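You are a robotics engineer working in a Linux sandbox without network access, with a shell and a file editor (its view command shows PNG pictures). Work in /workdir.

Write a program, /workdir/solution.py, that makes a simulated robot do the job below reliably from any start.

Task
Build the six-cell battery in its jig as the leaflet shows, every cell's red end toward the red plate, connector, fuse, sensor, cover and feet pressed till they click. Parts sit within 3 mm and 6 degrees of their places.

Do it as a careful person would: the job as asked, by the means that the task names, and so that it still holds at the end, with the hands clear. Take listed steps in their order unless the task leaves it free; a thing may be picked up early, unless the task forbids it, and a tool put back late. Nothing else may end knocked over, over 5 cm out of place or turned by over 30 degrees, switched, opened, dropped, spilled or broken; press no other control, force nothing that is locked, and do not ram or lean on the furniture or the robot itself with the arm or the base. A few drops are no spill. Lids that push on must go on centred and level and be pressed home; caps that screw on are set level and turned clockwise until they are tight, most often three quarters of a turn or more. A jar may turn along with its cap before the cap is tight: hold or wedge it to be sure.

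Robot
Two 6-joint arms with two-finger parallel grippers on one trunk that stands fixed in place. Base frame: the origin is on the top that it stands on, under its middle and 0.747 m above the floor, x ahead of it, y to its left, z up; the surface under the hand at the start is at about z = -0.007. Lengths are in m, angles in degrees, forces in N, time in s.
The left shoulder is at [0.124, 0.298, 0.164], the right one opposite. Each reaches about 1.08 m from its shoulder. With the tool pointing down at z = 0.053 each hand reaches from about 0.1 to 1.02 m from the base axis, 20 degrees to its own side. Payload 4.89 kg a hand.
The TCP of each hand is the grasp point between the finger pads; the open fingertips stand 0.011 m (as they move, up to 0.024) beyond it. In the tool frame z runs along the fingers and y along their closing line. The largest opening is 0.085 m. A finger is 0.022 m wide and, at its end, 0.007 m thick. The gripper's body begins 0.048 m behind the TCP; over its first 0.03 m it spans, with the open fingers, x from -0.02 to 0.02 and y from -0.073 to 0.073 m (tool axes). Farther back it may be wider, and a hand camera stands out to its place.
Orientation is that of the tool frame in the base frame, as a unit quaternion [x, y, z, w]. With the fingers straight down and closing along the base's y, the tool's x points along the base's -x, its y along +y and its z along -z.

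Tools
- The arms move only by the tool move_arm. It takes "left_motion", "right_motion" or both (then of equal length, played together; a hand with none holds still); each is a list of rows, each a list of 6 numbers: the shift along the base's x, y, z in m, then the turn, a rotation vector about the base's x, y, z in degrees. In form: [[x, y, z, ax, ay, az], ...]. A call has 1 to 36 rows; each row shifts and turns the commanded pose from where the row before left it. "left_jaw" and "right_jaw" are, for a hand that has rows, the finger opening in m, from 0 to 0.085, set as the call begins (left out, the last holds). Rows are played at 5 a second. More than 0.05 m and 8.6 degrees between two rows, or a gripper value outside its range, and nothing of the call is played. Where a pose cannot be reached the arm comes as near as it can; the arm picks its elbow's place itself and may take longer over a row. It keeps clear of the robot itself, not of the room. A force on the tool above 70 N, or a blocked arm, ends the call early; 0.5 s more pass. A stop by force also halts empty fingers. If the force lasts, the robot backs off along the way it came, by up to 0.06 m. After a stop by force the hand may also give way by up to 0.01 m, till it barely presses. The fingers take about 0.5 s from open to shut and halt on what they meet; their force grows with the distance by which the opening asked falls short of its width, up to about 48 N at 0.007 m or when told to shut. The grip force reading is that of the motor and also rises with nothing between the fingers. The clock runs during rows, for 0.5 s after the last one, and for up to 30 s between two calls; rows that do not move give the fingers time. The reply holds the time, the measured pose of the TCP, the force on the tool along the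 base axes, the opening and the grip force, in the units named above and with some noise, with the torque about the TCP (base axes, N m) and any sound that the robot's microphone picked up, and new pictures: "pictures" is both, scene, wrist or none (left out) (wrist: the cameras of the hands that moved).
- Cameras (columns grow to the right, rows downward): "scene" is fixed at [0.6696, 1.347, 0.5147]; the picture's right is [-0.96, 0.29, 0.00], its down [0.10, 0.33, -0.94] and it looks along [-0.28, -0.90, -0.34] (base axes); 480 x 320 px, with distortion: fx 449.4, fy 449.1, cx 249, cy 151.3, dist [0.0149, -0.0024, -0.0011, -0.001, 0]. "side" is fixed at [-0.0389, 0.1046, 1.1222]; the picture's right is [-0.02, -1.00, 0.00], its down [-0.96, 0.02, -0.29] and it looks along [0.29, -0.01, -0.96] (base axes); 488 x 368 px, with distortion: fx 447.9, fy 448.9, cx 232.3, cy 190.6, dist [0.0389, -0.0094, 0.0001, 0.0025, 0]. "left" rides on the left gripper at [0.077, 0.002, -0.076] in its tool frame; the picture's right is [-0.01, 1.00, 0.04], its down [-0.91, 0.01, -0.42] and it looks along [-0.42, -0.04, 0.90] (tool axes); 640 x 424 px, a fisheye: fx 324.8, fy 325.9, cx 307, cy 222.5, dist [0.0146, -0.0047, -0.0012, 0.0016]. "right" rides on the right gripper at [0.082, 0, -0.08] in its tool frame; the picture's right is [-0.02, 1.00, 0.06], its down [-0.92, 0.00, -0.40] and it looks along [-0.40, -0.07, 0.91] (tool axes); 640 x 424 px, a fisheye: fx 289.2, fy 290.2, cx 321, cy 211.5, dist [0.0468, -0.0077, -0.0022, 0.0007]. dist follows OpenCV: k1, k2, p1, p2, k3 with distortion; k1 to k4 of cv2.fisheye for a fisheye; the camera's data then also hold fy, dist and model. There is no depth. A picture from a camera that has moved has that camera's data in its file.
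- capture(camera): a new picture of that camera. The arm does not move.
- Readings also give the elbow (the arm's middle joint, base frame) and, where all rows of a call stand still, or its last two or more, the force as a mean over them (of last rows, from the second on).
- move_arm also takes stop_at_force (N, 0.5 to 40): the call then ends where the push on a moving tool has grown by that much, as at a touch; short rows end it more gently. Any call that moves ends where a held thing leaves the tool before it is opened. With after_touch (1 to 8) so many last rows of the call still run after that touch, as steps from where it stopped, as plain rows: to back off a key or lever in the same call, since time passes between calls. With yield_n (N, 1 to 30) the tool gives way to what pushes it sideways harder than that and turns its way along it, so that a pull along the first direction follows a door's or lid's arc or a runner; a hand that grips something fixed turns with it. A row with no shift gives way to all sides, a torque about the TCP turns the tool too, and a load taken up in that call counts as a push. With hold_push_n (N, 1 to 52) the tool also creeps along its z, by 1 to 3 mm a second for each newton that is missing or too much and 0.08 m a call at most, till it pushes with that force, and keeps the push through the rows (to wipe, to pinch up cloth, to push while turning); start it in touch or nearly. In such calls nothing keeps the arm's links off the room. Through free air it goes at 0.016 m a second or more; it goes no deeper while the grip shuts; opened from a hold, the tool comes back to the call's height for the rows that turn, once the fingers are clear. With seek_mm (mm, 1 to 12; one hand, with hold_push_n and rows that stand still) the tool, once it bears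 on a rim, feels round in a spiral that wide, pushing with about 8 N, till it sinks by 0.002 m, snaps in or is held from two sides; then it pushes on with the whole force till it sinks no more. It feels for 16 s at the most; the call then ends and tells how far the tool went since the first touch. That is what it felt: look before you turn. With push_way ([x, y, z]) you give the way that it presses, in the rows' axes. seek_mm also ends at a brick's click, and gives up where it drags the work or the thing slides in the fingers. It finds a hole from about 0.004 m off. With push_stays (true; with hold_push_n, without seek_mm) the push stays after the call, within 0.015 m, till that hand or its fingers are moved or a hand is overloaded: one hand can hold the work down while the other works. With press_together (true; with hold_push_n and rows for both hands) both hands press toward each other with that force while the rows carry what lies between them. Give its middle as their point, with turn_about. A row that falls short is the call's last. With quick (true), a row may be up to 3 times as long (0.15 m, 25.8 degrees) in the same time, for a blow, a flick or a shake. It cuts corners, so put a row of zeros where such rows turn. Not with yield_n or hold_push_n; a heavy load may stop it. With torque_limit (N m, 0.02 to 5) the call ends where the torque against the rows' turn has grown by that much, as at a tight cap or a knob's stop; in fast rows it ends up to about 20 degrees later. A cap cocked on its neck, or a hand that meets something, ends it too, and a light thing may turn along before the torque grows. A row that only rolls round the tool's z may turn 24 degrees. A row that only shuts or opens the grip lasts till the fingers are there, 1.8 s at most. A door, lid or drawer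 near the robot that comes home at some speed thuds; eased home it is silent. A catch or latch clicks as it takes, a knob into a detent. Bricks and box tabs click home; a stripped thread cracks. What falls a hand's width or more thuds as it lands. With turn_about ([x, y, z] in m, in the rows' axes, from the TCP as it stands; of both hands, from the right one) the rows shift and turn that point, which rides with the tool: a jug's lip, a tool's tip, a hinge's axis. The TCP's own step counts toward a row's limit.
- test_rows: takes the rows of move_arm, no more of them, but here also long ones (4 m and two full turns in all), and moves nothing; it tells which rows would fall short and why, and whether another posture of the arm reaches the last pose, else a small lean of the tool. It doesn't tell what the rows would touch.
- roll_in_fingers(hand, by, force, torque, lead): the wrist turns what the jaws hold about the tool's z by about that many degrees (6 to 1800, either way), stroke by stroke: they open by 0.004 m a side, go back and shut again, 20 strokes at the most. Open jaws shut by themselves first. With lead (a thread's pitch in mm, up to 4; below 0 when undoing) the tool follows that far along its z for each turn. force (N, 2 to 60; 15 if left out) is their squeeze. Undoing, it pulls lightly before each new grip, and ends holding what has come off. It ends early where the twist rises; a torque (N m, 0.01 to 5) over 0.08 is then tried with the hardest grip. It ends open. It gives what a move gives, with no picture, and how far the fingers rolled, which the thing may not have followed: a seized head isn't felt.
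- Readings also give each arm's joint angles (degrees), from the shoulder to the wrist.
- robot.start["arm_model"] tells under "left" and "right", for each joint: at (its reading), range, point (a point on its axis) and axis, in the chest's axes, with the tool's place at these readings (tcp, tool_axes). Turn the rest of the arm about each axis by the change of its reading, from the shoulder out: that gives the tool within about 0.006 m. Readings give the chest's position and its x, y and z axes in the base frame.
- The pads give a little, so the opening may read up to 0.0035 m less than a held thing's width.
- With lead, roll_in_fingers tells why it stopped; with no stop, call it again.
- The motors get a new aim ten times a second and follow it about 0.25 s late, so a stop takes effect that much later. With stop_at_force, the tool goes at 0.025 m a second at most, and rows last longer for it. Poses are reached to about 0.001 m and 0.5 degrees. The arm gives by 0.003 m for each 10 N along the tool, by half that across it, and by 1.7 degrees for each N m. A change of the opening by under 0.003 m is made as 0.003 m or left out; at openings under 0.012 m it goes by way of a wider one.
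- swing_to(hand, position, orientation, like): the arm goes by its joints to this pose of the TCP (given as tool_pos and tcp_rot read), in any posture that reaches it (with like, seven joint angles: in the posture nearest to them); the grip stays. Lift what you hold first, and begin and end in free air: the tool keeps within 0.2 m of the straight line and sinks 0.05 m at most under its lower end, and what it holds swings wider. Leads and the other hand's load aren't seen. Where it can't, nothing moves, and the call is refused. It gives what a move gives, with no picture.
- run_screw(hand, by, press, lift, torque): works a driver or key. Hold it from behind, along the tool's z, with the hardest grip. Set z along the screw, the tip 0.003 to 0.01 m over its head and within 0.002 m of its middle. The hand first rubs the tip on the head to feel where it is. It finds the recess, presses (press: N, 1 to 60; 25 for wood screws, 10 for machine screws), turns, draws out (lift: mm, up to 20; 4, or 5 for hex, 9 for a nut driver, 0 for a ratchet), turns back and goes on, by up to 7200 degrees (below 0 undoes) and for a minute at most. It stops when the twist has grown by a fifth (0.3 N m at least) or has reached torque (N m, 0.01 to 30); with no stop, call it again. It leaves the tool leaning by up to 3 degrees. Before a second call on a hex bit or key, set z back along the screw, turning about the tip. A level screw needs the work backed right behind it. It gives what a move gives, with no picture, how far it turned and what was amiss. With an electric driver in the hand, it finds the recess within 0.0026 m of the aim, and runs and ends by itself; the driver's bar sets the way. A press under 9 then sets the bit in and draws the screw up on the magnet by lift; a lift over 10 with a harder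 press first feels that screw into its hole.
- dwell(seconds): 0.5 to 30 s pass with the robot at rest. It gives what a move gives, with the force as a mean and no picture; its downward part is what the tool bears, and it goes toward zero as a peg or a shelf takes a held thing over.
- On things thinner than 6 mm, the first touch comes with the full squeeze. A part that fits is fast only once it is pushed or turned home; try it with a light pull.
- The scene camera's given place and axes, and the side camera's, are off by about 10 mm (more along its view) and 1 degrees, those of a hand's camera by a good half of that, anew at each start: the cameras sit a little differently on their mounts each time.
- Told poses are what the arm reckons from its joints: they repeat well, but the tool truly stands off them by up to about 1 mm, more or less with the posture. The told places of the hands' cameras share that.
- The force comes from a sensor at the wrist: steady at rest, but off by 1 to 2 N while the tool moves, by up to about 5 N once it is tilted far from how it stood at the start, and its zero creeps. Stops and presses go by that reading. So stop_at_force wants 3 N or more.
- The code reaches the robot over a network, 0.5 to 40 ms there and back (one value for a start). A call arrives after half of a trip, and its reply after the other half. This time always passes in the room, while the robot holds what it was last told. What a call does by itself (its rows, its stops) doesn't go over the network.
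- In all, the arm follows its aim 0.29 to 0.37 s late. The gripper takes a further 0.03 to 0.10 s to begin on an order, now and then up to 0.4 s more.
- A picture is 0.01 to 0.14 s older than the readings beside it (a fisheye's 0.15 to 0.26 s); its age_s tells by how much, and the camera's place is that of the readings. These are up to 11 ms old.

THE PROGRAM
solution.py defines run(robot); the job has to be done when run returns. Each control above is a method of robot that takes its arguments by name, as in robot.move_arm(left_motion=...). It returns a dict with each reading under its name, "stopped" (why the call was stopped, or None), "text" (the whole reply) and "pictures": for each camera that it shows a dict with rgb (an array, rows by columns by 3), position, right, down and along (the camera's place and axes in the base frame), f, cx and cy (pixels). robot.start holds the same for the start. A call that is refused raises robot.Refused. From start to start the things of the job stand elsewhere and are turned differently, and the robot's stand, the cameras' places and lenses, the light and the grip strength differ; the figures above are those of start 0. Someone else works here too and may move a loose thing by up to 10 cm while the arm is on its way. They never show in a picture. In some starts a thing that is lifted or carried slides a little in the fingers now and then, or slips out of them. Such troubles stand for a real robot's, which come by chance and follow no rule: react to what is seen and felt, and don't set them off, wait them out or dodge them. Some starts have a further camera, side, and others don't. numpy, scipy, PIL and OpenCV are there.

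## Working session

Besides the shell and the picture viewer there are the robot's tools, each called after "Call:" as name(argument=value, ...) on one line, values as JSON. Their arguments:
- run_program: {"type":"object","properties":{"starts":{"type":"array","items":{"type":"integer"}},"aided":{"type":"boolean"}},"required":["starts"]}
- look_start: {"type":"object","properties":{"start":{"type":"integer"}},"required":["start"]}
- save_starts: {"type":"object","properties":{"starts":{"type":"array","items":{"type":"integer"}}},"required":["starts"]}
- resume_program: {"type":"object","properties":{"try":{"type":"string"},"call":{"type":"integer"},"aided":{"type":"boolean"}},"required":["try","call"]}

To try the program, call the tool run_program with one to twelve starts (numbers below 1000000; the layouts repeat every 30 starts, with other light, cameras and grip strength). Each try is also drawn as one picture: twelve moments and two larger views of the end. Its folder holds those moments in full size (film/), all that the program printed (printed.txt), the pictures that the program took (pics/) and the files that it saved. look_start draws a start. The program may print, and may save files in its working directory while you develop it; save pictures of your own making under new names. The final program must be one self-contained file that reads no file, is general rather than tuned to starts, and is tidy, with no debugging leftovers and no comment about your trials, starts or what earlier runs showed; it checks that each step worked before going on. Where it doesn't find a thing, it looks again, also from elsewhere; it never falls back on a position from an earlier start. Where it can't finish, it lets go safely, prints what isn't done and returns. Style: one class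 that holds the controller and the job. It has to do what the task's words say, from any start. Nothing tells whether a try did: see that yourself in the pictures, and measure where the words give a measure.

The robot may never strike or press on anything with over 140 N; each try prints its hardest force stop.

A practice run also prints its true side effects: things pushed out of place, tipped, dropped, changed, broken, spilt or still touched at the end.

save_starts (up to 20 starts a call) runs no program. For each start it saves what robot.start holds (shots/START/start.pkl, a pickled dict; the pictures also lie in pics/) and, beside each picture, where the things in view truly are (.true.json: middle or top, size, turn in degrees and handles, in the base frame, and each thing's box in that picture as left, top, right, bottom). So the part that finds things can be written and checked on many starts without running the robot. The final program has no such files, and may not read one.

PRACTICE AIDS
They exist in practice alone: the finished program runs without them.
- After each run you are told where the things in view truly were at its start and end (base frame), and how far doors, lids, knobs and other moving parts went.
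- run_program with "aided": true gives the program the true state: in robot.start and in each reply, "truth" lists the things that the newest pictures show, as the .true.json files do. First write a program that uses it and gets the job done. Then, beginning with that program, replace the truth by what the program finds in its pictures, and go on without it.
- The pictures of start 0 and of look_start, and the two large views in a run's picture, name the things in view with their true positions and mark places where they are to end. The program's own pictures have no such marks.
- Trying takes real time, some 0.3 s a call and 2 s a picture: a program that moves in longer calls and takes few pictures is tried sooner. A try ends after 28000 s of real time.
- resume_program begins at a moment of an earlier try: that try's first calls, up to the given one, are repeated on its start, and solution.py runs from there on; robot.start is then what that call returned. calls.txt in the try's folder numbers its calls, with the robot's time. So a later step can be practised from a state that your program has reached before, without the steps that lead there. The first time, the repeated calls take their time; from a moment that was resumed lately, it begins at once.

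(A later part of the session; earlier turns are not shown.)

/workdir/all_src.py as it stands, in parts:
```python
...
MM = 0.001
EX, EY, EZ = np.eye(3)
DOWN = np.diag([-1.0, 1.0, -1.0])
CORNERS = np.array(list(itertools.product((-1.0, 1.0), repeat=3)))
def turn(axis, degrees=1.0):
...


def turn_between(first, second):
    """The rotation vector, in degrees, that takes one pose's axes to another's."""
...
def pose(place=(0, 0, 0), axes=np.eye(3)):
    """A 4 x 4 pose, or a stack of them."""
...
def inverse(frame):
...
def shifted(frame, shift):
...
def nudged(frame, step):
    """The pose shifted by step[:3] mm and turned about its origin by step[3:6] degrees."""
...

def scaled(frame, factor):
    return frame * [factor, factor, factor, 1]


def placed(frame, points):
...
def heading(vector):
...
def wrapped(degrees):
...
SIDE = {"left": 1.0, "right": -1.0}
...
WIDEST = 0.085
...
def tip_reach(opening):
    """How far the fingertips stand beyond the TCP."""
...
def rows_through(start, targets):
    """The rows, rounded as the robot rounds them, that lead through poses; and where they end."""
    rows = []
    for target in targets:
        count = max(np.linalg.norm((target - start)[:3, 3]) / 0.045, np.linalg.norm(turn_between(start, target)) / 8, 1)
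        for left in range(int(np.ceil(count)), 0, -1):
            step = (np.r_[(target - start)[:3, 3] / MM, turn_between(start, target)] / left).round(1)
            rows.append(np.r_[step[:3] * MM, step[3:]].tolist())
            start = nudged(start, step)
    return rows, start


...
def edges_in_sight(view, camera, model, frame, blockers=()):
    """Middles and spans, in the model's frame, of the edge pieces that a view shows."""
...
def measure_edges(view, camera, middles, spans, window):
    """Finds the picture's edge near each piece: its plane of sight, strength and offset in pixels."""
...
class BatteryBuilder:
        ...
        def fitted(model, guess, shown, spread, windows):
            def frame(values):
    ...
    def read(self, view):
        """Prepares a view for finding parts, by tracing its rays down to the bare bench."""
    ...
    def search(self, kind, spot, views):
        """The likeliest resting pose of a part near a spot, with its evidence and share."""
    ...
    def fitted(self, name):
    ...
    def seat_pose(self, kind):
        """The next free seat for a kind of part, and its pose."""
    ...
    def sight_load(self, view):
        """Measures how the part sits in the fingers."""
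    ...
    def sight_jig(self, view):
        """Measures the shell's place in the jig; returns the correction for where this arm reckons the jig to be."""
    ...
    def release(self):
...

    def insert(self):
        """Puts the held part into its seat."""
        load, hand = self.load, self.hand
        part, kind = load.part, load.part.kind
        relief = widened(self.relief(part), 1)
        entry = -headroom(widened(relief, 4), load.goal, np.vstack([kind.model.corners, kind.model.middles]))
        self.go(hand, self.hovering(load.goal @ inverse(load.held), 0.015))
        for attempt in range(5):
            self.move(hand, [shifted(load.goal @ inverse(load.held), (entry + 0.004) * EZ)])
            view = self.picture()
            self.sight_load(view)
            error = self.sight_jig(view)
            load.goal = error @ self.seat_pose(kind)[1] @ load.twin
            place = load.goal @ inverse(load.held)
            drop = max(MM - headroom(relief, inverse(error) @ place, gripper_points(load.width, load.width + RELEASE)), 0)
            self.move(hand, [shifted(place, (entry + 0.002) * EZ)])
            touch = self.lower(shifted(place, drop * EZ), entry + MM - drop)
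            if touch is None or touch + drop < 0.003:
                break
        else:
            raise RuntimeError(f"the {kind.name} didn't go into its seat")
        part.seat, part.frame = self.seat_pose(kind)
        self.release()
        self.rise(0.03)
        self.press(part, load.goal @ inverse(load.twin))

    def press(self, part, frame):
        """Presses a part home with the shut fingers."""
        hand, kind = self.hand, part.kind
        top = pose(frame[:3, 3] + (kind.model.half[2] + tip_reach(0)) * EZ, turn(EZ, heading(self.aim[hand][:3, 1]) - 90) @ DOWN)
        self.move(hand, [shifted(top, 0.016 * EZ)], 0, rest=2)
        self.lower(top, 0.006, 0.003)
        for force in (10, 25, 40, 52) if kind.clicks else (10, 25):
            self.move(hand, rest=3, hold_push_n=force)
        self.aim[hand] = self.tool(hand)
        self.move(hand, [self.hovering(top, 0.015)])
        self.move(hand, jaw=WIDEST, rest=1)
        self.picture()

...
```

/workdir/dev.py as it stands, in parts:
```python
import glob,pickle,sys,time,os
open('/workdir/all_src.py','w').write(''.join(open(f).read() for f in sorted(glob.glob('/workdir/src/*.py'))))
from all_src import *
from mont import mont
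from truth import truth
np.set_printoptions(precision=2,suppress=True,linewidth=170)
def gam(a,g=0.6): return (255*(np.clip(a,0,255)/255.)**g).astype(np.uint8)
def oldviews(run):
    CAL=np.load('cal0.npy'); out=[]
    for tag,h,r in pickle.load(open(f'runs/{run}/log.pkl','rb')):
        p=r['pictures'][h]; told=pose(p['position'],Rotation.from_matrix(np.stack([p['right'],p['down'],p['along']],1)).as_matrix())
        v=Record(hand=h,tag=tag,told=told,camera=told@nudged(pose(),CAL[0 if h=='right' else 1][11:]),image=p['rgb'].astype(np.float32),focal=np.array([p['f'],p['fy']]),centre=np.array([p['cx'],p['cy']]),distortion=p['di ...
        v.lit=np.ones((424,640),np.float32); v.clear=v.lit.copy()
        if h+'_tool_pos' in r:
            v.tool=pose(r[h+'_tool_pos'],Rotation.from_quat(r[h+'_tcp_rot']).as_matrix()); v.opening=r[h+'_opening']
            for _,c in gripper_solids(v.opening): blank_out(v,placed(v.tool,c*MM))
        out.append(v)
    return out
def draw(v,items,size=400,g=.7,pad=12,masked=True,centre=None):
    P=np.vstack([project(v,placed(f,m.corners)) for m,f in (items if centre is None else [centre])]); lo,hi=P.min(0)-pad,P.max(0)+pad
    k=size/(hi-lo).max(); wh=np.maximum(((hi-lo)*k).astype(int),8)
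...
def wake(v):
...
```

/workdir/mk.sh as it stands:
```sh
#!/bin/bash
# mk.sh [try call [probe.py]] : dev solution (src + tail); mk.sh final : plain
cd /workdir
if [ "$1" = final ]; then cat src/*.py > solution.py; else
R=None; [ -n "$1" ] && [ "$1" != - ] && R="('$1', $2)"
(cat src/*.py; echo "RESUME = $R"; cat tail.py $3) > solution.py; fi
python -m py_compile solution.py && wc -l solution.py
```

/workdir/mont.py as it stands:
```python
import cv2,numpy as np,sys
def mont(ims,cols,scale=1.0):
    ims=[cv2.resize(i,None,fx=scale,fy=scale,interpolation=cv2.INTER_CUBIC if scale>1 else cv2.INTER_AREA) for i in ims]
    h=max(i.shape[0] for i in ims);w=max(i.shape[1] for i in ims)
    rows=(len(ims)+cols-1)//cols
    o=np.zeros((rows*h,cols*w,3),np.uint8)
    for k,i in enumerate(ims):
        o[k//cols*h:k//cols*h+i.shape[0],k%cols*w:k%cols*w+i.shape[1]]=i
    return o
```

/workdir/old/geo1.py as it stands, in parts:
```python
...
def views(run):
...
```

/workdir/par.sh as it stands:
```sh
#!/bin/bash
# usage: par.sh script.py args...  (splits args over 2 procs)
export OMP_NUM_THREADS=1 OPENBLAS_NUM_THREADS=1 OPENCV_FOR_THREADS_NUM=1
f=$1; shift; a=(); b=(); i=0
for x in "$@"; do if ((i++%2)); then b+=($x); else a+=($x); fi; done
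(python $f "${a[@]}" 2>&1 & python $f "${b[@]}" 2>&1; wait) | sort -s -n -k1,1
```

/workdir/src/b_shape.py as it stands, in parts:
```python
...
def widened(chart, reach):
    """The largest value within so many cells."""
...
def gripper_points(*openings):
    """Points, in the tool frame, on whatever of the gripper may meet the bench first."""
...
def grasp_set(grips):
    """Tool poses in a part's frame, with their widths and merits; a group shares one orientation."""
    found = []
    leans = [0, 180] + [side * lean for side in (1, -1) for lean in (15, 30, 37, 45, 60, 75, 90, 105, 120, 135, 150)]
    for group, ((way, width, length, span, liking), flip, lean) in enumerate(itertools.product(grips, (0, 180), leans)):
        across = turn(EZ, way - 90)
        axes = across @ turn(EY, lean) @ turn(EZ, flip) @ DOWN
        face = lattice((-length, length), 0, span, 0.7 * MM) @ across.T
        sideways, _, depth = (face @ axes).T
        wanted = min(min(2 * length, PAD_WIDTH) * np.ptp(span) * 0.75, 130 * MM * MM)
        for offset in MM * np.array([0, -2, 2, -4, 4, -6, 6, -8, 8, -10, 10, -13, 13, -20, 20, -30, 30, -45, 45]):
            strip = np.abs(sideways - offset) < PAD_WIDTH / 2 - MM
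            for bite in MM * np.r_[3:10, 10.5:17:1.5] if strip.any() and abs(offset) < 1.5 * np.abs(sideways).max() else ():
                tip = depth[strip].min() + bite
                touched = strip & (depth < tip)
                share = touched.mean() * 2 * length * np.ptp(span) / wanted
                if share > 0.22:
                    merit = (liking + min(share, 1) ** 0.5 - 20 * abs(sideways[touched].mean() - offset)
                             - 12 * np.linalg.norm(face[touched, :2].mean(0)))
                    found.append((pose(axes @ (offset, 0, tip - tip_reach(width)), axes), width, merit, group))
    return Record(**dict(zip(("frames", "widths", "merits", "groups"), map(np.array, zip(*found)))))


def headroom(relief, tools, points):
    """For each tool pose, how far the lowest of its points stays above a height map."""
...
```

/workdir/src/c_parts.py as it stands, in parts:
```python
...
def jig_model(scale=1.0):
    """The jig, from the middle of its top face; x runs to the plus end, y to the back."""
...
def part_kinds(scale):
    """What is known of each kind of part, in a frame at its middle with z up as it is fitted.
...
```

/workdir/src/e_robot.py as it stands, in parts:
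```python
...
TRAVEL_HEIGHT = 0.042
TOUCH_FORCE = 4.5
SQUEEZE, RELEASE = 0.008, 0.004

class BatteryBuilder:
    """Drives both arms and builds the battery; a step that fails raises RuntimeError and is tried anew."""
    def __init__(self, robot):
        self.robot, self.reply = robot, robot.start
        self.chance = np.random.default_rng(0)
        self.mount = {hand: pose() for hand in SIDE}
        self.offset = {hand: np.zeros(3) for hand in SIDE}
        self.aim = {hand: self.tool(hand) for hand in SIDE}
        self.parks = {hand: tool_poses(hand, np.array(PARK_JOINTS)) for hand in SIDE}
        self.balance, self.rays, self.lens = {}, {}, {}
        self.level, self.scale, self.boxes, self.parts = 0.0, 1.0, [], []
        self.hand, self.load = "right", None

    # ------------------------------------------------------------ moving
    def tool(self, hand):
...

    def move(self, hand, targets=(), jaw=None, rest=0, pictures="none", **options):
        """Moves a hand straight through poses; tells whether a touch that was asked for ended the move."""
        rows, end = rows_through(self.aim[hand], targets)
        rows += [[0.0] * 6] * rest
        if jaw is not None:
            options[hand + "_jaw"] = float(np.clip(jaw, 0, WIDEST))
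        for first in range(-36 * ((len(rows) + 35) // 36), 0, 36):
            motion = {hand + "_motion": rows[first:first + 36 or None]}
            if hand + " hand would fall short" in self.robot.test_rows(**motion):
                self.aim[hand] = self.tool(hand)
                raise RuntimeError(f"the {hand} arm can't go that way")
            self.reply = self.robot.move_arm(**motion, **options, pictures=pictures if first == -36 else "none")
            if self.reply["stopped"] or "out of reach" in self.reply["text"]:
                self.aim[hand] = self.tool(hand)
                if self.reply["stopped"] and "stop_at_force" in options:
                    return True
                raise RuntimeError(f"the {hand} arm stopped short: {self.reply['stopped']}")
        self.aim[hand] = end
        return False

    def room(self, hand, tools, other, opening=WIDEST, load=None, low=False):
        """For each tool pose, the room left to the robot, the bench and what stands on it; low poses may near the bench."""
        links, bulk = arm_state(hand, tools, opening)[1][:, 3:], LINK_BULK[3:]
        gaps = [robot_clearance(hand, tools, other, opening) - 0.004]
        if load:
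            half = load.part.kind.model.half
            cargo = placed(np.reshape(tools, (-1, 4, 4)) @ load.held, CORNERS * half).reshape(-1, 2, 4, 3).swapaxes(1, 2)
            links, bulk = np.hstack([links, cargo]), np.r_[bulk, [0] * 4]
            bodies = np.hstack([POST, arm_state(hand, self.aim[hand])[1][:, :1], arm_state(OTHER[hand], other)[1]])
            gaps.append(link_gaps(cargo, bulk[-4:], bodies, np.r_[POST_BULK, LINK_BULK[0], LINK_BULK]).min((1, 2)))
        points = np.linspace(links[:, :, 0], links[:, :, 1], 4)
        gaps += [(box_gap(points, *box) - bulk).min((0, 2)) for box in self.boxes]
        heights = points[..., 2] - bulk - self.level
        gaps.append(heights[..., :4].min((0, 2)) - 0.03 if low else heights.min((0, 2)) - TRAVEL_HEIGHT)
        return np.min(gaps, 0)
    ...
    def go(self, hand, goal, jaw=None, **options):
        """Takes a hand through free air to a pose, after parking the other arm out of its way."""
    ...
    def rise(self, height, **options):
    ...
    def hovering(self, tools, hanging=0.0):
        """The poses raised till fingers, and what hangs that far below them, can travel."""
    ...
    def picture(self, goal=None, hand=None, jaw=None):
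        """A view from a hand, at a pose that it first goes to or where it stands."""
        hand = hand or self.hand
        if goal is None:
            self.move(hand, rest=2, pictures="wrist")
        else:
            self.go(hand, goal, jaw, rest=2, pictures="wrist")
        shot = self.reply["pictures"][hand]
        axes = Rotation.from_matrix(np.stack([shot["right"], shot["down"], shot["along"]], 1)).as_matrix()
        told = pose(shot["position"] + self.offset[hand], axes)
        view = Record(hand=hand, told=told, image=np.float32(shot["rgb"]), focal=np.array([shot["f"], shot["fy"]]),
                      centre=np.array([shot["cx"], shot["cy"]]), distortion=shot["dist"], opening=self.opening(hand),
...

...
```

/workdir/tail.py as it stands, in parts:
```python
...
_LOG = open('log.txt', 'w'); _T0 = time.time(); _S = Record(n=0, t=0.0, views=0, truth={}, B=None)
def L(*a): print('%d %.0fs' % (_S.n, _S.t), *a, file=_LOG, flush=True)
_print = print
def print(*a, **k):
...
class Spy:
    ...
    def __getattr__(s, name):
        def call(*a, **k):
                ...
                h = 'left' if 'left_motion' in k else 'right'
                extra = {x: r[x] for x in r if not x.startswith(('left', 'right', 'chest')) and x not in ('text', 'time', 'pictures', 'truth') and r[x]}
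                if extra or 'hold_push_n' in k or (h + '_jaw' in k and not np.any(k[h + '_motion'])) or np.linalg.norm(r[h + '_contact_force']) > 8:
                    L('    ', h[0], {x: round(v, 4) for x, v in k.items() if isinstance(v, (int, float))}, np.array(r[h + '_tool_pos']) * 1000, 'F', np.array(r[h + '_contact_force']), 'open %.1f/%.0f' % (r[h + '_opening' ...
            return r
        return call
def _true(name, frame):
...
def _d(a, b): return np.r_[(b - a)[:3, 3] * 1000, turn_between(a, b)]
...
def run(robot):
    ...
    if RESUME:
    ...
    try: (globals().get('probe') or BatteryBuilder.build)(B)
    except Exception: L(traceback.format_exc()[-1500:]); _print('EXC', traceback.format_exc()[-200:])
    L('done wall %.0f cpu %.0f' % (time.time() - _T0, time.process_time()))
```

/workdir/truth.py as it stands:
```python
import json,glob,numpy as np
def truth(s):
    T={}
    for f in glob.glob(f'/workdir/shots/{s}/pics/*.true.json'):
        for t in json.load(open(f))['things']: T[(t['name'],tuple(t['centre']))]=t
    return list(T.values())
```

```bash
cd /workdir && cp -r src old/src_011 && python - <<'E'
import re
def sub(f,a,b):
    s=open(f).read(); assert s.count(a)==1,(f,a,s.count(a)); open(f,'w').write(s.replace(a,b))
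def between(f,a,b,new):
    s=open(f).read(); i=s.index(a); j=s.index(b,i); open(f,'w').write(s[:i]+new+s[j:])
open('ed.py','w').write('''import glob
def _f(a):
    c=[f for f in sorted(glob.glob('/workdir/src/*.py'))+['/workdir/tail.py'] if a in open(f).read()]; assert len(c)==1,(a,c); return c[0]
def sub(a,b):
    f=_f(a); s=open(f).read(); assert s.count(a)==1,(f,a,s.count(a)); open(f,'w').write(s.replace(a,b))
def put(new,old=None):
    """replace the function/method with the name of new's first def (or old) by new"""
    import re
    new=new.strip('\\n')+'\\n'; m=re.search(r'^( *)def (\\w+)\\(',new,re.M); ind=m.group(1); head='\\n'+ind+'def '+(old or m.group(2))+'('
    c=[f for f in sorted(glob.glob('/workdir/src/*.py')) if head in open(f).read()]; assert len(c)==1,(head,c)
    s=open(c[0]).read(); i=s.index(head)+1; L=s[i:].split('\\n'); k=1
    while k<len(L) and (not L[k].strip() or L[k].startswith(ind+' ')): k+=1
    while not L[k-1].strip(): k-=1
    open(c[0],'w').write(s[:i]+new+'\\n'.join(L[k:]))
''')
from ed import *
put('''
    def move(self, hand, targets=(), jaw=None, rest=0, pictures="none", **options):
        """Moves a hand straight through poses; tells whether a touch that was asked for ended the move."""
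        rows, end = rows_through(self.aim[hand], targets)
        rows += [[0.0] * 6] * rest
        if jaw is not None:
            options[hand + "_jaw"] = float(np.clip(jaw, 0, WIDEST))
        for first in range(-36 * ((len(rows) + 35) // 36), 0, 36):
            motion = {hand + "_motion": rows[first:first + 36 or None]}
            if len(targets) and hand + " hand would fall short" in self.robot.test_rows(**motion):
                self.lose_aim(hand)
                raise RuntimeError(f"the {hand} arm can't go that way")
            self.reply = self.robot.move_arm(**motion, **options, pictures=pictures if first == -36 else "none")
            self.clicked |= "click" in self.reply["text"]
            if self.reply["stopped"] or "out of reach" in self.reply["text"]:
                self.lose_aim(hand)
                if "stop_at_force" in options and "force" in str(self.reply["stopped"]):
                    return True
                raise RuntimeError(f"the {hand} arm stopped short: {self.reply['stopped']}")
        self.aim[hand] = end
        return False

    def lose_aim(self, hand):
        """Takes the measured pose for the commanded one, till readings in free air tell it better."""
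        self.aim[hand], self.readings[hand] = self.tool(hand), 0

    def push(self, force, **options):
        """Bears down with a force; returns the height of the TCP."""
        hand = self.hand
        self.move(hand, rest=4, hold_push_n=force, **options)
        self.lose_aim(hand)
        self.aim[hand][2, 3] -= GIVE * self.reply[hand + "_contact_force"][2]
        return self.tool(hand)[2, 3]
''')
sub('''        self.hand, self.load = "right", None
''','''        self.readings = {hand: 1 for hand in SIDE}
        self.hand, self.load, self.clicked = "right", None, False
''')
sub("TOUCH_FORCE = 4.5\n","TOUCH_FORCE, ENTRY_FORCE, GIVE = 4.5, 8, 0.33 * MM\n")
put('''
    def lower(self, goal, before=0.004, beyond=0.0, force=TOUCH_FORCE):
        """Feels down to a pose, slowly at the end; returns how far above it the hand touched, or None."""
        hand = self.hand
        heights = np.r_[np.arange(min(before, (self.aim[hand] - goal)[2, 3]), -beyond, -1.2 * MM), -beyond]
        if not self.move(hand, shifted(goal, heights[:, None] * EZ), stop_at_force=force, rest=2):
            return None
        touch = (self.tool(hand) - goal)[2, 3]
        self.aim[hand], self.readings[hand] = shifted(goal, touch * EZ), 1
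        return touch
''')
sub('''        shot = self.reply["pictures"][hand]
''','''        self.readings[hand] = min(self.readings[hand] + 1, 6)
        self.aim[hand] = nudged(self.aim[hand], step_between(self.aim[hand], self.tool(hand)) / self.readings[hand])
        shot = self.reply["pictures"][hand]
''')
sub('''def scaled(frame, factor):''','''def step_between(first, second):
    return np.r_[(second - first)[:3, 3] / MM, turn_between(first, second)]


def scaled(frame, factor):''')
sub("step = (np.r_[(target - start)[:3, 3] / MM, turn_between(start, target)] / left).round(1)","step = (step_between(start, target) / left).round(1)")
sub("if share > 0.22:","if share > 0.15:")
put('''
    def insert(self):
        """Puts the held part into its seat."""
        load, hand = self.load, self.hand
        part, kind = load.part, load.part.kind
        relief = widened(self.relief(part), 1)
        entry = -headroom(widened(relief, 4), load.goal, np.vstack([kind.model.corners, kind.model.middles]))
        self.go(hand, self.hovering(load.goal @ inverse(load.held), 0.015))
        self.clicked = False
        for attempt in range(4):
            self.move(hand, [shifted(load.goal @ inverse(load.held), (entry + 0.004) * EZ)])
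            view = self.picture()
            self.sight_load(view)
            error = self.sight_jig(view)
            load.goal = error @ self.seat_pose(kind)[1] @ load.twin
            place = load.goal @ inverse(load.held)
            drop = max(MM - headroom(relief, inverse(error) @ place, gripper_points(load.width, load.width + RELEASE)), -MM)
            self.move(hand, [shifted(place, (entry + 0.002) * EZ)])
            touch = self.lower(shifted(place, drop * EZ), entry + MM - drop, force=ENTRY_FORCE)
            enough = max(entry - 0.006, min(drop + 0.003, entry - 0.002))
            if touch is None or touch + drop < enough or self.push(ENTRY_FORCE, seek_mm=2) - place[2, 3] < enough:
                break
        else:
            raise RuntimeError(f"the {kind.name} didn't go into its seat")
        part.seat, part.frame = self.seat_pose(kind)
        self.release()
        self.rise(0.03)
        if kind.name != "shell":
            self.press(part, load.goal @ inverse(load.twin))
        self.move(hand, [self.hovering(self.aim[hand], 0.015)], WIDEST)
        self.picture()
''')
put('''
    def press(self, part, frame):
        """Presses a part home with the shut fingers."""
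        hand, kind = self.hand, part.kind
        top = pose(frame[:3, 3] + (kind.model.half[2] + tip_reach(0)) * EZ, turn(EZ, heading(self.aim[hand][:3, 1]) - 90) @ DOWN)
        self.move(hand, [shifted(top, 0.022 * EZ)], 0, rest=2)
        proud = self.lower(top, 0.006, 0.004)
        for force in (12, 25, 40, 52):
            if proud is not None and (proud > MM if self.clicked or not kind.clicks else True):
                proud = self.push(force) - top[2, 3]
        self.move(hand, [shifted(top, 0.012 * EZ)])
''')
sub("str(extra)[:300] if extra else ''","str(extra).replace('the force on the tool changed by as much as was asked','TOUCH').split('; the commanded')[0][:200] if extra else '', {x: r[x] for x in extra if x != 'stopped'} or '', r['text'][:r['text'].find('time:')][:300] if 'seek_mm' in k else ''")
sub("    except Exception: L(traceback.format_exc()[-1500:]); _print('EXC', traceback.format_exc()[-200:])\n",'''    except Exception as e: L('EXC', repr(e), [(f.name, f.lineno) for f in traceback.extract_tb(e.__traceback__) if f.name not in ('_', '<lambda>')]); _print('EXC', repr(e))
    T = robot.capture(camera='scene').get('truth') or []; T = T + [t for t in _S.truth if all(np.linalg.norm(np.subtract(t['centre'], u['centre'])) > .003 for u in T)]
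    sh = [t for t in T if 'shell' in t['name']]
    if sh and hasattr(B, 'kinds'):
        F = pose(sh[0]['centre'], turn(EZ, sh[0]['yaw'])); out = ['shell %s' % _d(shifted(B.jig, B.kinds['shell'].model.half[2] * EZ), F)[[0, 1, 2, 5]]]
        for n, k in list(B.kinds.items())[1:]:
            for t in [t for t in T if n in t['name']]:
                p = placed(inverse(F), t['centre']); d = min((p - s[:3, 3] for s in k.seats), key=np.linalg.norm)
                out.append('%s %s y%.0f t%s' % (n[:5], d * 1000, wrapped(t['yaw'] - sh[0]['yaw']), t['tilt']))
        L('FINAL', '; '.join(out))
''')
E
./par.sh t_plan.py 32 33 | cut -c1-200; ./mk.sh
```

```text
32 connector r seat None w 27/39 tilt 45>45 tip [-0.  5. -1.] m 1.49 -> l seat 0 w 8/20 tilt 0>0 tip [0. 0. 3.] m 3.07 1.4s
32 fuse r seat None w 15/27 tilt 0>0 tip [ 0. -2. -0.] m 2.74 -> l seat None w 15/27 tilt 45>45 tip [-0.  6.  0.] m 1.40 -> r seat 0 w 8/20 tilt 0>0 tip [4. 0. 1.] m 2.87 2.6s
32 sensor l seat None w 12/24 tilt 0>0 tip [ 0. -2. -0.] m 2.32 -> l seat None w 12/24 tilt 45>45 tip [-0.  6.  0.] m 1.40 -> r seat 0 w 8/20 tilt 0>0 tip [0. 0. 1.] m 2.88 2.4s
32 cover l seat 0 w 56/68 tilt 7>0 tip [ 0.  0. -2.] m 3.09 0.7s
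33 link plate l seat None w 37/49 tilt 60>30 tip [-0.  8. -1.] m 1.19 -> r seat 0 w 5/17 tilt 0>0 tip [0. 0. 1.] m 3.07 0.9s
33 connector r seat None w 26/38 tilt 0>0 tip [ 0. -2. -0.] m 2.70 -> r seat None w 26/38 tilt 45>45 tip [-0.  5. -0.] m 1.38 -> r seat 0 w 7/19 tilt 0>0 tip [0. 0. 3.] m 3.08 3.0s
33 fuse NONE 0.3s
33 sensor l seat None w 11/23 tilt 52>37 tip [-0.  7. -1.] m 1.16 -> r seat 0 w 7/19 tilt 0>0 tip [0. 0. 1.] m 2.89 1.0s
33 cover l seat 0 w 54/66 tilt 4>0 tip [-4.  0. -1.] m 2.97 0.6s
1661 solution.py
```

Call:
run_program(starts=[30,32,35], aided=true)

```text
start 30: the program ran to its end; ended at 375 s after 234 calls; force stops 0; side effects: none; picture: runs/012_start30/film.png
truly, at the start (base frame, m): battery shell middle [0.549, 0.39, 0.006], turned 153.0 degrees; minus plate middle [0.433, 0.182, 0.001], turned -5.0 degrees; link plate middle [0.336, 0.498, 0.007], turned -177.0 degrees; link plate middle [0.22, 0.351, 0.001], turned -22.0 degrees; plus plate middle [0.408, 0.55, 0.007], turned -7.0 degrees; battery cell middle [0.186, 0.032, 0.001], turned 56.0 degrees; battery cell middle [0.106, -0.259, 0.001], turned 149.0 degrees; battery cell middle [0.503, -0.368, 0.001], turned 53.0 degrees; battery cell middle [0.328, -0.097, 0.007], turned 44.0 degrees; battery cell middle [0.259, -0.329, 0.007], turned 75.0 degrees; battery cell middle [0.47, -0.072, 0.006], turned 82.0 degrees; protection board middle [0.12, -0.106, 0.001], turned 149.0 degrees; battery connector middle [0.187, 0.151, -0.004], turned -98.0 degrees; thermal fuse middle [0.495, 0.06, -0.004], turned -139.0 degrees; heat sensor middle [0.168, -0.042, -0.004], turned 91.0 degrees; battery cover middle [0.386, 0.404, 0.005], turned 75.0 degrees
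truly, at the end (base frame, m): battery shell middle [0.329, 0.11, 0.011], turned -92.0 degrees; minus plate middle [0.328, 0.21, 0.013], turned 88.0 degrees; link plate middle [0.322, 0.076, 0.013], turned 88.0 degrees; link plate middle [0.325, 0.143, 0.013], turned 88.0 degrees; plus plate middle [0.408, 0.55, 0.007], turned -7.0 degrees; battery cell middle [0.186, 0.032, 0.001], turned 56.0 degrees; battery cell middle [0.106, -0.259, 0.001], turned 149.0 degrees; battery cell middle [0.503, -0.368, 0.001], turned 53.0 degrees; battery cell middle [0.328, -0.097, 0.007], turned 44.0 degrees; battery cell middle [0.259, -0.329, 0.007], turned 75.0 degrees; battery cell middle [0.47, -0.072, 0.006], turned 82.0 degrees; protection board middle [0.12, -0.106, 0.001], turned 149.0 degrees; battery connector middle [0.187, 0.151, -0.004], turned -98.0 degrees; thermal fuse middle [0.495, 0.06, -0.004], turned -139.0 degrees; heat sensor middle [0.168, -0.042, -0.004], turned 91.0 degrees; battery cover middle [0.386, 0.404, 0.005], turned 75.0 degrees
link plate: the left arm stopped short: stopped in row 4 (left hand): it sank and bears again, or is held from two sides; the commanded pose is now the measured one
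link plate: the link plate wasn't where it had been seen
link plate: there is no way to take the link plate
link plate: the link plate has moved
EXC RuntimeError('the link plate has moved')

start 32: the program ran to its end; ended at 352 s after 236 calls; force stops 0; side effects: none; picture: runs/012_start32/film.png
truly, at the start (base frame, m): battery shell middle [0.432, 0.364, 0.009], turned 52.0 degrees; minus plate middle [0.184, 0.235, 0.002], turned 50.0 degrees; link plate middle [0.34, 0.394, 0.008], turned -145.0 degrees; link plate middle [0.222, 0.158, 0.002], turned 167.0 degrees; plus plate middle [0.249, 0.42, 0.002], turned -36.0 degrees; battery cell middle [0.21, -0.053, 0.002], turned 78.0 degrees; battery cell middle [0.278, -0.09, 0.002], turned -162.0 degrees; battery cell middle [0.435, 0.112, 0.002], turned 135.0 degrees; battery cell middle [0.469, -0.43, 0.002], turned -144.0 degrees; battery cell middle [0.257, -0.369, 0.008], turned -68.0 degrees; battery cell middle [0.385, -0.467, 0.002], turned -115.0 degrees; protection board middle [0.438, -0.028, 0.002], turned 106.0 degrees; battery connector middle [0.297, -0.178, 0.003], turned -2.0 degrees; thermal fuse middle [0.11, -0.108, -0.003], turned -49.0 degrees; battery cover middle [0.318, 0.543, 0.003], turned 170.0 degrees; rubber foot middle [0.556, -0.3, 0.001], turned 104.0 degrees
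truly, at the end (base frame, m): battery shell middle [0.328, 0.062, 0.012], turned -100.0 degrees; minus plate middle [0.34, 0.164, 0.014], turned -101.0 degrees; link plate middle [0.317, 0.029, 0.014], turned 80.0 degrees; link plate middle [0.329, 0.096, 0.014], turned 80.0 degrees; plus plate middle [0.249, 0.42, 0.002], turned -36.0 degrees; battery cell middle [0.21, -0.053, 0.002], turned 78.0 degrees; battery cell middle [0.278, -0.09, 0.002], turned -162.0 degrees; battery cell middle [0.435, 0.112, 0.002], turned 135.0 degrees; battery cell middle [0.469, -0.43, 0.002], turned -144.0 degrees; battery cell middle [0.257, -0.369, 0.008], turned -68.0 degrees; battery cell middle [0.385, -0.467, 0.002], turned -115.0 degrees; protection board middle [0.438, -0.028, 0.002], turned 106.0 degrees; battery connector middle [0.297, -0.178, 0.003], turned -2.0 degrees; thermal fuse middle [0.11, -0.108, -0.003], turned -49.0 degrees; heat sensor middle [0.207, -0.456, -0.003], turned -102.0 degrees; battery cover middle [0.318, 0.543, 0.003], turned 170.0 degrees
link plate: the left arm stopped short: stopped in row 4 (left hand): it sank and bears again, or is held from two sides; the commanded pose is now the measured one
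link plate: the link plate wasn't where it had been seen
link plate: there is no way to take the link plate
link plate: there is no way to take the link plate
EXC RuntimeError('there is no way to take the link plate')

start 35: the program ran to its end; ended at 275 s after 167 calls; force stops 0; side effects: none; picture: runs/012_start35/film.png
truly, at the start (base frame, m): battery shell middle [0.397, 0.311, 0.011], turned 79.0 degrees; minus plate middle [0.643, 0.278, 0.004], turned -163.0 degrees; link plate middle [0.221, 0.338, 0.004], turned -71.0 degrees; link plate middle [0.45, 0.109, 0.004], turned -67.0 degrees; plus plate middle [0.35, 0.435, 0.01], turned -27.0 degrees; battery cell middle [0.151, -0.038, 0.005], turned 166.0 degrees; battery cell middle [0.109, -0.101, 0.005], turned -73.0 degrees; battery cell middle [0.192, 0.068, 0.005], turned -64.0 degrees; battery cell middle [0.522, -0.292, 0.005], turned -76.0 degrees; battery cell middle [0.368, -0.481, 0.005], turned 16.0 degrees; battery cell middle [0.215, -0.285, 0.011], turned 111.0 degrees; protection board middle [0.356, -0.352, 0.011], turned -15.0 degrees; battery connector middle [0.405, -0.161, 0.006], turned -27.0 degrees; thermal fuse middle [0.28, -0.226, 0.006], turned -61.0 degrees; heat sensor middle [0.515, -0.39, 0.0], turned -137.0 degrees; battery cover middle [0.558, 0.378, 0.006], turned 85.0 degrees
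truly, at the end (base frame, m): battery shell middle [0.343, 0.059, 0.015], turned -99.0 degrees; minus plate middle [0.23, 0.124, -0.002], turned 79.0 degrees; link plate middle [0.221, 0.338, 0.004], turned -71.0 degrees; link plate middle [0.45, 0.109, 0.004], turned -68.0 degrees; plus plate middle [0.35, 0.435, 0.01], turned -27.0 degrees; battery cell middle [0.151, -0.038, 0.005], turned 166.0 degrees; battery cell middle [0.109, -0.101, 0.005], turned -73.0 degrees; battery cell middle [0.192, 0.068, 0.005], turned -64.0 degrees; battery cell middle [0.522, -0.292, 0.005], turned -76.0 degrees; battery cell middle [0.368, -0.481, 0.005], turned 16.0 degrees; battery cell middle [0.215, -0.285, 0.011], turned 111.0 degrees; protection board middle [0.356, -0.352, 0.011], turned -15.0 degrees; battery connector middle [0.405, -0.161, 0.006], turned -27.0 degrees; thermal fuse middle [0.28, -0.226, 0.006], turned -61.0 degrees; heat sensor middle [0.515, -0.39, 0.0], turned -137.0 degrees; battery cover middle [0.558, 0.378, 0.006], turned 85.0 degrees
minus plate: the left arm stopped short: stopped in row 13 (left hand): the held thing left the tool; the commanded pose is now the measured one
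minus plate: the minus plate wasn't where it had been seen
minus plate: the fingers didn't close on the minus plate
minus plate: the fingers didn't close on the minus plate
EXC RuntimeError("the fingers didn't close on the minus plate")
```

```bash
cd /workdir && grep -B7 -A3 "seek_mm" runs/012_start30/log.txt | cut -c1-420 | tail -12; grep -B5 -A1 "seek_mm" runs/012_start32/log.txt | cut -c1-180 | tail -12; grep -A40 "== minus" runs/012_start35/log.txt | cut -c1-180 | head -24; grep -h -A12 "== shell" runs/012_start3*/log.txt | grep -E "lower|load|jig" | cut -c1-150
```

```text
182 296s   confirmed [ 0.1 -0.1  0.   0.   0.   0.2] est-true [ 0.2 -0.1 -0.6] yaw -90 tilt 0
186 300s   lower None err [0.4 0.2 0.7]
187 302s      l {'left_jaw': 0.0} [337.  498.   32.8] F [-1.2  0.1 -0.1] open 4.9/50   
194 308s   load [-0.5  0.  -0.  -0.  -0.6  0. ] sup 0.78 est-true [ 0.2 -0.2  0.4] yaw -89 tilt 3
194 308s   jig [-0.2  0.4  0.6 -0.1 -0.1  0.1] shell [ 1.  -0.2 -0. ]
198 311s      l {'stop_at_force': 8} [324.   75.9  45.8] F [-0.1 -0.3 -0.4] open 4.9/50 {'stopped': "stopped in row 7 (left hand): TOUCH {'stopped in row 7 (left hand)': "the force on the tool changed by as much as was asked; the commanded pose now lies on the row's line, as far along as the tool got"} 
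198 311s   lower 7.4 err [-0.3 -0.2  7.4]
199 319s      l {'hold_push_n': 8, 'seek_mm': 2} [322.4  76.3  39. ] F [-0.6 -0.4  0.7] open 4.9/49 {'stopped': 'stopped in row 4 (left hand): it sank and bears again, or is held from two sides {'the left tool went since the first touch': [-0.0018, 0.0003, 0.0], 'stopped in row 4 (left hand)': 'it sank and bears again, or is held from two sides; the commanded pose is now the measured one'} 
199 319s !! link plate: the left arm stopped short: stopped in row 4 (left hand): it sank and bears again, or is held from two sides; the commanded pose is now the measured one
200 320s      l {'left_jaw': 0.0129} [322.4  76.3  38.9] F [-0.6 -0.3 -0.4] open 12.9/0   
202 321s == link plate [322.3  76.   12.6] wall 295
165 251s      l {'left_jaw': 0.0} [339.9 393.9  32.6] F [ 0.  -0.4  0.1] open 4.8/52   
172 259s   load [-0.4 -0.1  0.   0.  -0.7 -0.1] sup 0.75 est-true [-0.   0.6 -0.5] yaw -90 tilt 0
172 259s   jig [-0.2  0.1  0.6  0.1 -0.1  0.1] shell [ 0.9 -0.3 -0. ]
176 262s      l {'stop_at_force': 8} [317.7  28.7  45.9] F [-0.6 -0.2  0.3] open 4.8/52 {'stopped': "stopped in row 7 (left hand): TOUCH {'stopped in row 7 (left hand)': "the force
176 262s   lower 7.8 err [0.1 0.2 7.8]
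177 273s      l {'hold_push_n': 8, 'seek_mm': 2} [316.4  29.5  38.8] F [ 0.  -0.4  0.6] open 4.8/52 {'stopped': 'stopped in row 4 (left hand): it sank and bears again, or is held f
177 273s !! link plate: the left arm stopped short: stopped in row 4 (left hand): it sank and bears again, or is held from two sides; the commanded pose is now the measured one
83 153s == minus plate [641.7 277.9   4.6] wall 173
87 164s   examined up [ 0. -0.  1.] est-true [-0.8 -0.   0.6] yaw -89 tilt 0
87 164s   plan left seat 0 w 5/17 tilt 0>0 tip [0.  0.  1.5] merit 3.08 [353.5 164.6  16.6]
89 170s   confirmed [ 0.8  0.6 -0.  -0.   0.  -1.2] est-true [0.  0.6 0.6] yaw -91 tilt 0
93 174s   lower None err [0.  0.1 0.4]
94 175s      l {'left_jaw': 0.0} [643.5 278.5  30.4] F [-0.7  0.1  0.9] open 5.3/20   
98 179s      l {} [454.5 182.6 134.6] F [-0.1  1.1 -0.5] open 0.0/18 {'stopped': 'stopped in row 13 (left hand): the held thing left the tool {'heard': 'thud', 'stopped in row 13 (
98 179s !! minus plate: the left arm stopped short: stopped in row 13 (left hand): the held thing left the tool; the commanded pose is now the measured one
99 180s      l {'left_jaw': 0.008} [454.4 182.4 134.6] F [ 0.4  1.1 -0.3] open 7.9/0   
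101 181s == minus plate [453.9 182.7 108.8] wall 193
109 192s stock minus [478 156] 0.60 MISSING []
109 192s !! minus plate: the minus plate wasn't where it had been seen
110 194s      l {'left_jaw': 0.085} [418.5 190.  303.7] F [ 0.2  0.3 -0.1] open 85.2/0   
112 195s == minus plate [478.1 156.6  -1.4] wall 205
116 203s   examined up [-0.  1.  0.] est-true [-1.  -0.5  0.6] yaw -67 tilt 90
116 203s   plan left seat None w 40/52 tilt 0>0 tip [ 0.  -1.5 -0. ] merit 2.41 [238.  119.8  -1.4]
118 210s   confirmed [-0.4  0.   0.  -0.  -0.   0.1] est-true [-1.4 -0.5  0.6] yaw -67 tilt 90
122 215s      l {'stop_at_force': 4.5} [479.  156.6  16.5] F [-0.2  1.4  1. ] open 52.0/0 {'stopped': "stopped in row 9 (left hand): TOUCH {'stopped in row 9 (left hand)': "the for
122 215s   lower -2.7 err [-0.1  0.2 -2.7]
125 217s      l {'left_jaw': 0.0321} [478.9 156.5  19.4] F [-0.3  1.3  0.5] open 40.0/22   
129 221s   load [ 0.4 -0.   0.  -0.   2.8  0. ] sup 0.65 est-true [-0.9  0.9  0.9] yaw 83 tilt 90
131 226s      l {'stop_at_force': 4.5} [238.3 120.6  19.8] F [-0.3  0.9  0.8] open 40.0/22 {'stopped': "stopped in row 7 (left hand): TOUCH {'stopped in row 7 (left hand)': "the fo
131 226s   lower 0.7 err [-0.2  0.2  0.7]
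132 227s      l {'left_jaw': 0.0441} [238.3 120.6  19.7] F [-0.2  0.7  0.2] open 44.4/0   
86 165s   lower None err [-0.   0.3  0.1]
94 178s   load [ 0.1 -0.2 -0.2 -0.2 -0.3  0.1] sup 0.66 est-true [-0.3  0.3  1.7] yaw 0 tilt 0
94 178s   jig [-0.   0.   0.1 -0.  -0.  -0. ] shell 
98 182s   lower 1.7 err [0.1 0.1 1.7]
64 122s   lower None err [-0.1  0.1 -0. ]
72 131s   load [-1.6 -0.1 -0.4 -0.2  0.5 -0.2] sup 0.67 est-true [-0.3 -0.8 -0.4] yaw 0 tilt 0
72 131s   jig [-0.1 -0.3 -0.2 -0.  -0.  -0.1] shell 
76 135s   lower 1.6 err [ 0.4 -0.8  1.6]
64 118s   lower None err [-0.   0.1 -0.1]
72 128s   load [ 0.3 -0.  -0.1  0.1  0.6 -0.1] sup 0.58 est-true [-1.1 -3.6  0. ] yaw 0 tilt 0
72 128s   jig [-0.   0.   0.1 -0.  -0.  -0. ] shell 
76 131s   lower 3.7 err [0.8 0.1 3.7]
```

```bash
cd /workdir && python - <<'E'
from ed import *
s=open('tail.py').read()
i=s.index("                extra = {x"); j=s.index("            return r\n")
s=s[:i]+'''                why = str(r['stopped'] or '').replace('the force on the tool changed by as much as was asked', 'TOUCH').split('; the commanded')[0].split('hand): ')[-1]
                extra = {x: r[x] for x in r if not x.startswith(('left', 'right', 'chest', 'stopped')) and x not in ('text', 'time', 'pictures', 'truth') and r[x]}
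                if extra or why not in ('', 'TOUCH') or 'hold_push_n' in k or (h + '_jaw' in k and not np.any(k[h + '_motion'])) or np.linalg.norm(r[h + '_contact_force']) > 8:
                    L('    ', h[0], ' '.join('%s %g' % (x[-6:], round(v, 4)) for x, v in k.items() if isinstance(v, (int, float))), np.array(r[h + '_tool_pos']) * 1000, 'F', np.array(r[h + '_contact_force']).round(), 'open %.1f/%.0f' % (r[h + '_opening'] * 1000, r[h + '_grasp_force']), why, extra or '')
'''+s[j:]
s=s.replace("def L(*a): print('%d %.0fs' % (_S.n, _S.t), *a, file=_LOG, flush=True)","import re\ndef L(*a): print('%d %.0fs' % (_S.n, _S.t), re.sub(r'\\.(?=[ \\]])', '', re.sub(r'\\s+', ' ', ' '.join(map(str, a)))).replace('[ ', '[').replace(' ]', ']'), file=_LOG, flush=True)")
open('tail.py','w').write(s)
E
sed -n '/^76 /,/^83 /p;/^132 /,$p' runs/012_start35/log.txt | cut -c1-150 | tr -s ' '| head -30; grep -h FINAL runs/012_start3[02]/log.txt | cut -c1-190| tr -s ' '
```

```text
76 131s l {'stop_at_force': 8} [343.5 57.9 31.8] F [0.1 0.7 0.6] open 58.0/22 {'stopped': "stopped in row 7 (left hand): TOUCH {'stopped in row
76 131s lower 3.7 err [0.8 0.1 3.7]
77 148s l {'hold_push_n': 8, 'seek_mm': 2} [342.1 55.2 27.8] F [-0.2 -8. 8.3] open 58.0/22 {'the left tool went since the first touch': [-0.0
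78 150s l {'left_jaw': 0.0619} [342. 55.2 27.8] F [-0.1 0.4 -0.2] open 61.9/0 
83 153s == minus plate [641.7 277.9 4.6] wall 173
132 227s l {'left_jaw': 0.0441} [238.3 120.6 19.7] F [-0.2 0.7 0.2] open 44.4/0 
134 228s == minus plate [238. 119.8 -1.4] wall 231
138 236s examined up [0. 1. 0.] est-true [-0.5 0.2 0.6] yaw -90 tilt 90
138 236s plan left seat None w 40/52 tilt 45>45 tip [-0. 6.2 0.5] merit 1.28 [453.9 -24.5 4.6]
140 242s confirmed [ 0.2 -0.1 0. -0. 0. 0.2] est-true [-0.3 0.1 0.6] yaw -90 tilt 90
144 247s l {'stop_at_force': 4.5} [237.8 102.9 18.3] F [ 2.8 -0.5 -0.4] open 52.4/0 {'stopped': "stopped in row 8 (left hand): TOUCH {'stopped i
144 247s lower -2.1 err [-0.4 0.3 -2.1]
147 249s l {'left_jaw': 0.0321} [237.8 103. 21.3] F [ 2.5 -0.7 -1.3] open 31.9/0 
147 249s !! minus plate: the fingers didn't close on the minus plate
148 250s l {'left_jaw': 0.0399} [237.8 102.9 21.3] F [ 2.4 -0.2 -1.1] open 40.0/0 
150 251s == minus plate [237.7 119.1 -1.1] wall 247
154 260s examined up [-0. 1. 0.] est-true [-0.6 0.1 0.6] yaw -90 tilt 90
154 260s plan left seat None w 40/52 tilt 45>45 tip [-0. 6.2 0.5] merit 1.29 [453.9 -24.5 4.6]
156 267s confirmed [-0. -0.2 0. -0. 0. 0.1] est-true [-0.6 -0.1 0.6] yaw -90 tilt 90
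160 271s l {'stop_at_force': 4.5} [231.3 106. 18.4] F [ 1.8 -0.7 -0.3] open 52.0/0 {'stopped': "stopped in row 8 (left hand): TOUCH {'stopped i
160 271s lower -2.0 err [ 0. 0.5 -2. ]
163 274s l {'left_jaw': 0.0321} [231.1 105.7 21.4] F [ 2.2 0.5 -0.1] open 31.9/0 
163 274s !! minus plate: the fingers didn't close on the minus plate
164 274s l {'left_jaw': 0.0399} [231.1 105.8 21.3] F [ 2.3 0.4 -1.1] open 40.0/0 
166 275s EXC RuntimeError("the fingers didn't close on the minus plate") [('run', 1650), ('build', 1557), ('fit', 1545), ('advance', 1525), ('pick', 1
166 275s FINAL shell [ 0.7 0.8 -0.6 -0. ]; minus [ 60.3 -116.3 -18. ] y178 t90; minus [ 61.8 -113. -18. ] y-177 t90; link [-220.9 -158.6 -12. 
166 275s done wall 265 cpu 55
233 375s FINAL shell [-0.7 0.7 -0.3 0.4]; minus [1. 0.7 1.1] y-180 t0; link [ 0.6 -0.6 1.1] y-180 t0; link [0.8 0. 1.1] y-180 t0; plus [-543.4 68.8 -4.9] y85 t0; board [ 264.4 -2
235 352s FINAL shell [-0.1 0.4 -0.2 0. ]; minus [ 0.5 -0.6 1. ] y-1 t0; link [0. 0.2 1. ] y-180 t0; link [0.7 0.4 1. ] y-180 t0; plus [-441.9 -134.7 -11. ] y64 t0; board [111.7 103.1
```

```bash
cd /workdir && cat > rv.py <<'E'
"""replay helpers for runs with views.bin"""
from dev import *
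import zlib
def rdir(run): return sorted(glob.glob('/workdir/runs/%s*'%run))[0]
def rviews(run):
    out=[]
    with open(rdir(run)+'/views.bin','rb') as f:
        while True:
            try: out.append(pickle.load(f))
            except EOFError: return out
_K={}
def builder(run,v):
    B=BatteryBuilder.__new__(BatteryBuilder); st=pickle.loads(pickle.dumps(v.state if hasattr(v,'state') else v)); vars(B).update(st)
    if run not in _K: _K.clear(); _K[run]=dict(pickle.loads(zlib.decompress(open(rdir(run)+'/big.bin','rb').read())),kinds=part_kinds(B.scale),jig_shape=jig_model(B.scale))
    vars(B).update(_K[run])
    for p in B.parts: p.kind=B.kinds[p.kind]
    if B.load: B.load.part=B.parts[B.load.part]
    return B
def tnear(v,name,p):
    c=[t for t in v.truth if name in t['name']]
    return min(c,key=lambda t:np.linalg.norm(p-np.array(t['centre']))) if c else None
def sheet(ims,cols,name):
    h=max(i.shape[0] for i in ims); w=max(i.shape[1] for i in ims); ims=[np.pad(i,((0,h-i.shape[0]+2),(0,w-i.shape[1]+2),(0,0))) for i in ims]
    ims+=[ims[0]*0]*(-len(ims)%cols); cv2.imwrite('/workdir/v/%s.png'%name,np.vstack([np.hstack(ims[k:k+cols]) for k in range(0,len(ims),cols)]))
E
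python - <<'E'
from rv import *
run='012_start30'; V=rviews(run); v=wake([v for v in V if v.n==194][0]); B=builder(run,v)
B.sight_load(v); e=B.sight_jig(v); sh=B.fitted('shell')[0]
print([t for t in v.truth if 'shell' in t['name'] or 'link' in t['name']])
cv2.imwrite('v/a.png',draw(v,[(sh.kind.model,e@sh.frame),(B.jig_shape,e@B.jig),(B.load.part.kind.model,v.tool@B.load.held)],1400,g=.55,centre=(sh.kind.model,sh.frame),pad=20))
E
```

```text
[{'name': 'battery shell', 'centre': [0.33, 0.11, 0.011], 'size': [0.212, 0.055, 0.018], 'yaw': -92.0, 'tilt': 0, 'foot_top_z': [0.002, 0.02]}, {'name': 'link plate', 'centre': [0.324, 0.076, 0.025], 'size': [0.005, 0.038, 0.016], 'yaw': 87.0, 'tilt': 3, 'foot_top_z': [0.017, 0.034]}, {'name': 'link plate', 'centre': [0.326, 0.144, 0.013], 'size': [0.005, 0.038, 0.016], 'yaw': 88.0, 'tilt': 0, 'foot_top_z': [0.005, 0.021]}]
```

View /workdir/v/a.png

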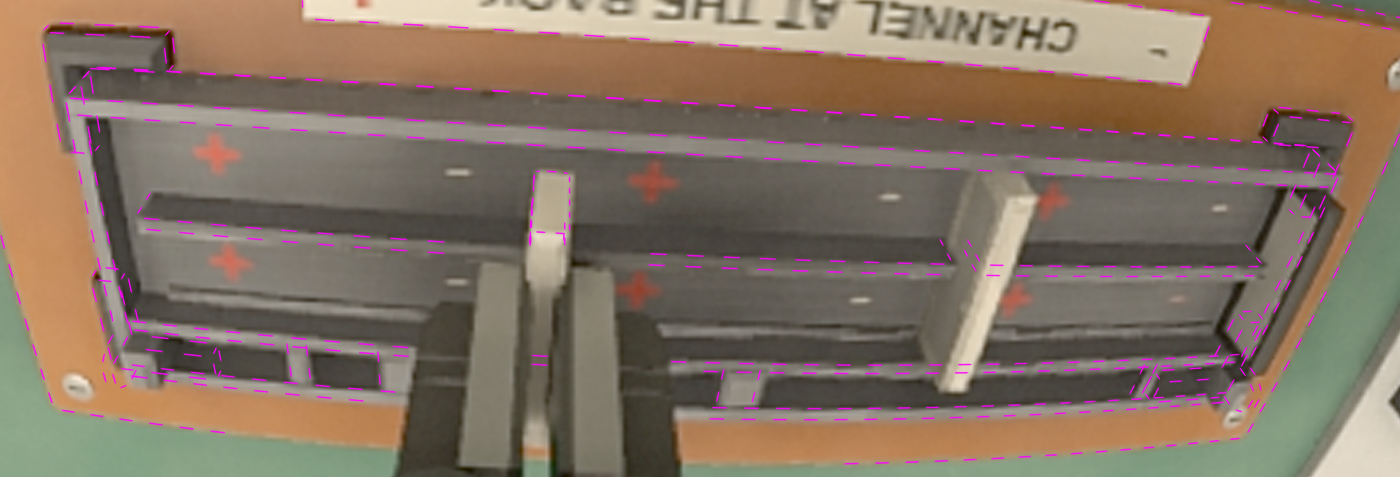

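```bash
cd /workdir && python - <<'E'
from rv import *
run='012_start30'; V=rviews(run); v=wake([v for v in V if v.n==194][0]); B=builder(run,v)
B.sight_load(v); e=B.sight_jig(v); sh=B.fitted('shell')[0]; m=B.load.part.kind.model; F=v.tool@B.load.held
box=Record(corners=CORNERS*[.012,.033,.006]); it=[(sh.kind.model,e@sh.frame),(B.jig_shape,e@B.jig),(m,F)]
sheet([draw(v,it,560,g=.55,centre=(box,sh.frame@pose((.1,0,0))),pad=5),draw(v,it[2:],560,g=.55,pad=30),draw(v,it,560,g=.55,centre=(box,sh.frame@pose((-.1,0,0))),pad=0)],3,'a')
mid,sp=edges_in_sight(v,v.camera,m,F); print(np.c_[mid*1000,np.array(measure_edges(v,v.camera,placed(F,mid),sp@F[:3,:3].T,4)[1:]).T].round(1).tolist())
E
```

```text
[[-18.9, -2.4, 6.6, 1.0, -0.5], [-18.9, -2.4, 3.8, 1.0, -0.5], [-18.9, -2.4, 0.9, 1.0, 0.3], [-18.9, -2.4, -1.9, 1.0, 0.4], [-18.9, -2.4, -4.7, 1.0, 1.1], [-17.5, -2.4, 8.0, 1.0, -0.5], [-17.5, -2.4, -6.1, 1.0, 0.8], [-18.9, 1.2, 8.0, 1.0, 0.2], [-18.9, -1.2, 8.0, 1.0, -0.0], [-18.9, 2.4, 6.6, 1.0, 0.0], [-18.9, 2.4, 3.8, 1.0, 0.2], [-18.9, 2.4, 0.9, 1.0, 0.4], [-18.9, 2.4, -1.9, 1.0, 1.0], [-18.9, 2.4, -4.7, 1.0, 1.4], [-18.5, -1.9, -7.1, 1.0, 0.0], [-18.5, 1.9, -7.1, 1.0, 0.4], [-18.0, 0.0, -8.0, 1.0, -0.1], [-9.5, -2.4, -3.8, 1.0, -0.2], [-12.2, -2.4, -3.8, 1.0, -0.3], [-14.9, -2.4, -3.8, 1.0, 0.0], [-16.2, -2.4, 4.7, 1.0, -0.2], [-16.2, -2.4, 2.3, 1.0, -0.4], [-16.2, -2.4, -0.1, 1.0, -0.4], [-16.2, -2.4, -2.6, 1.0, 0.5]]
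```

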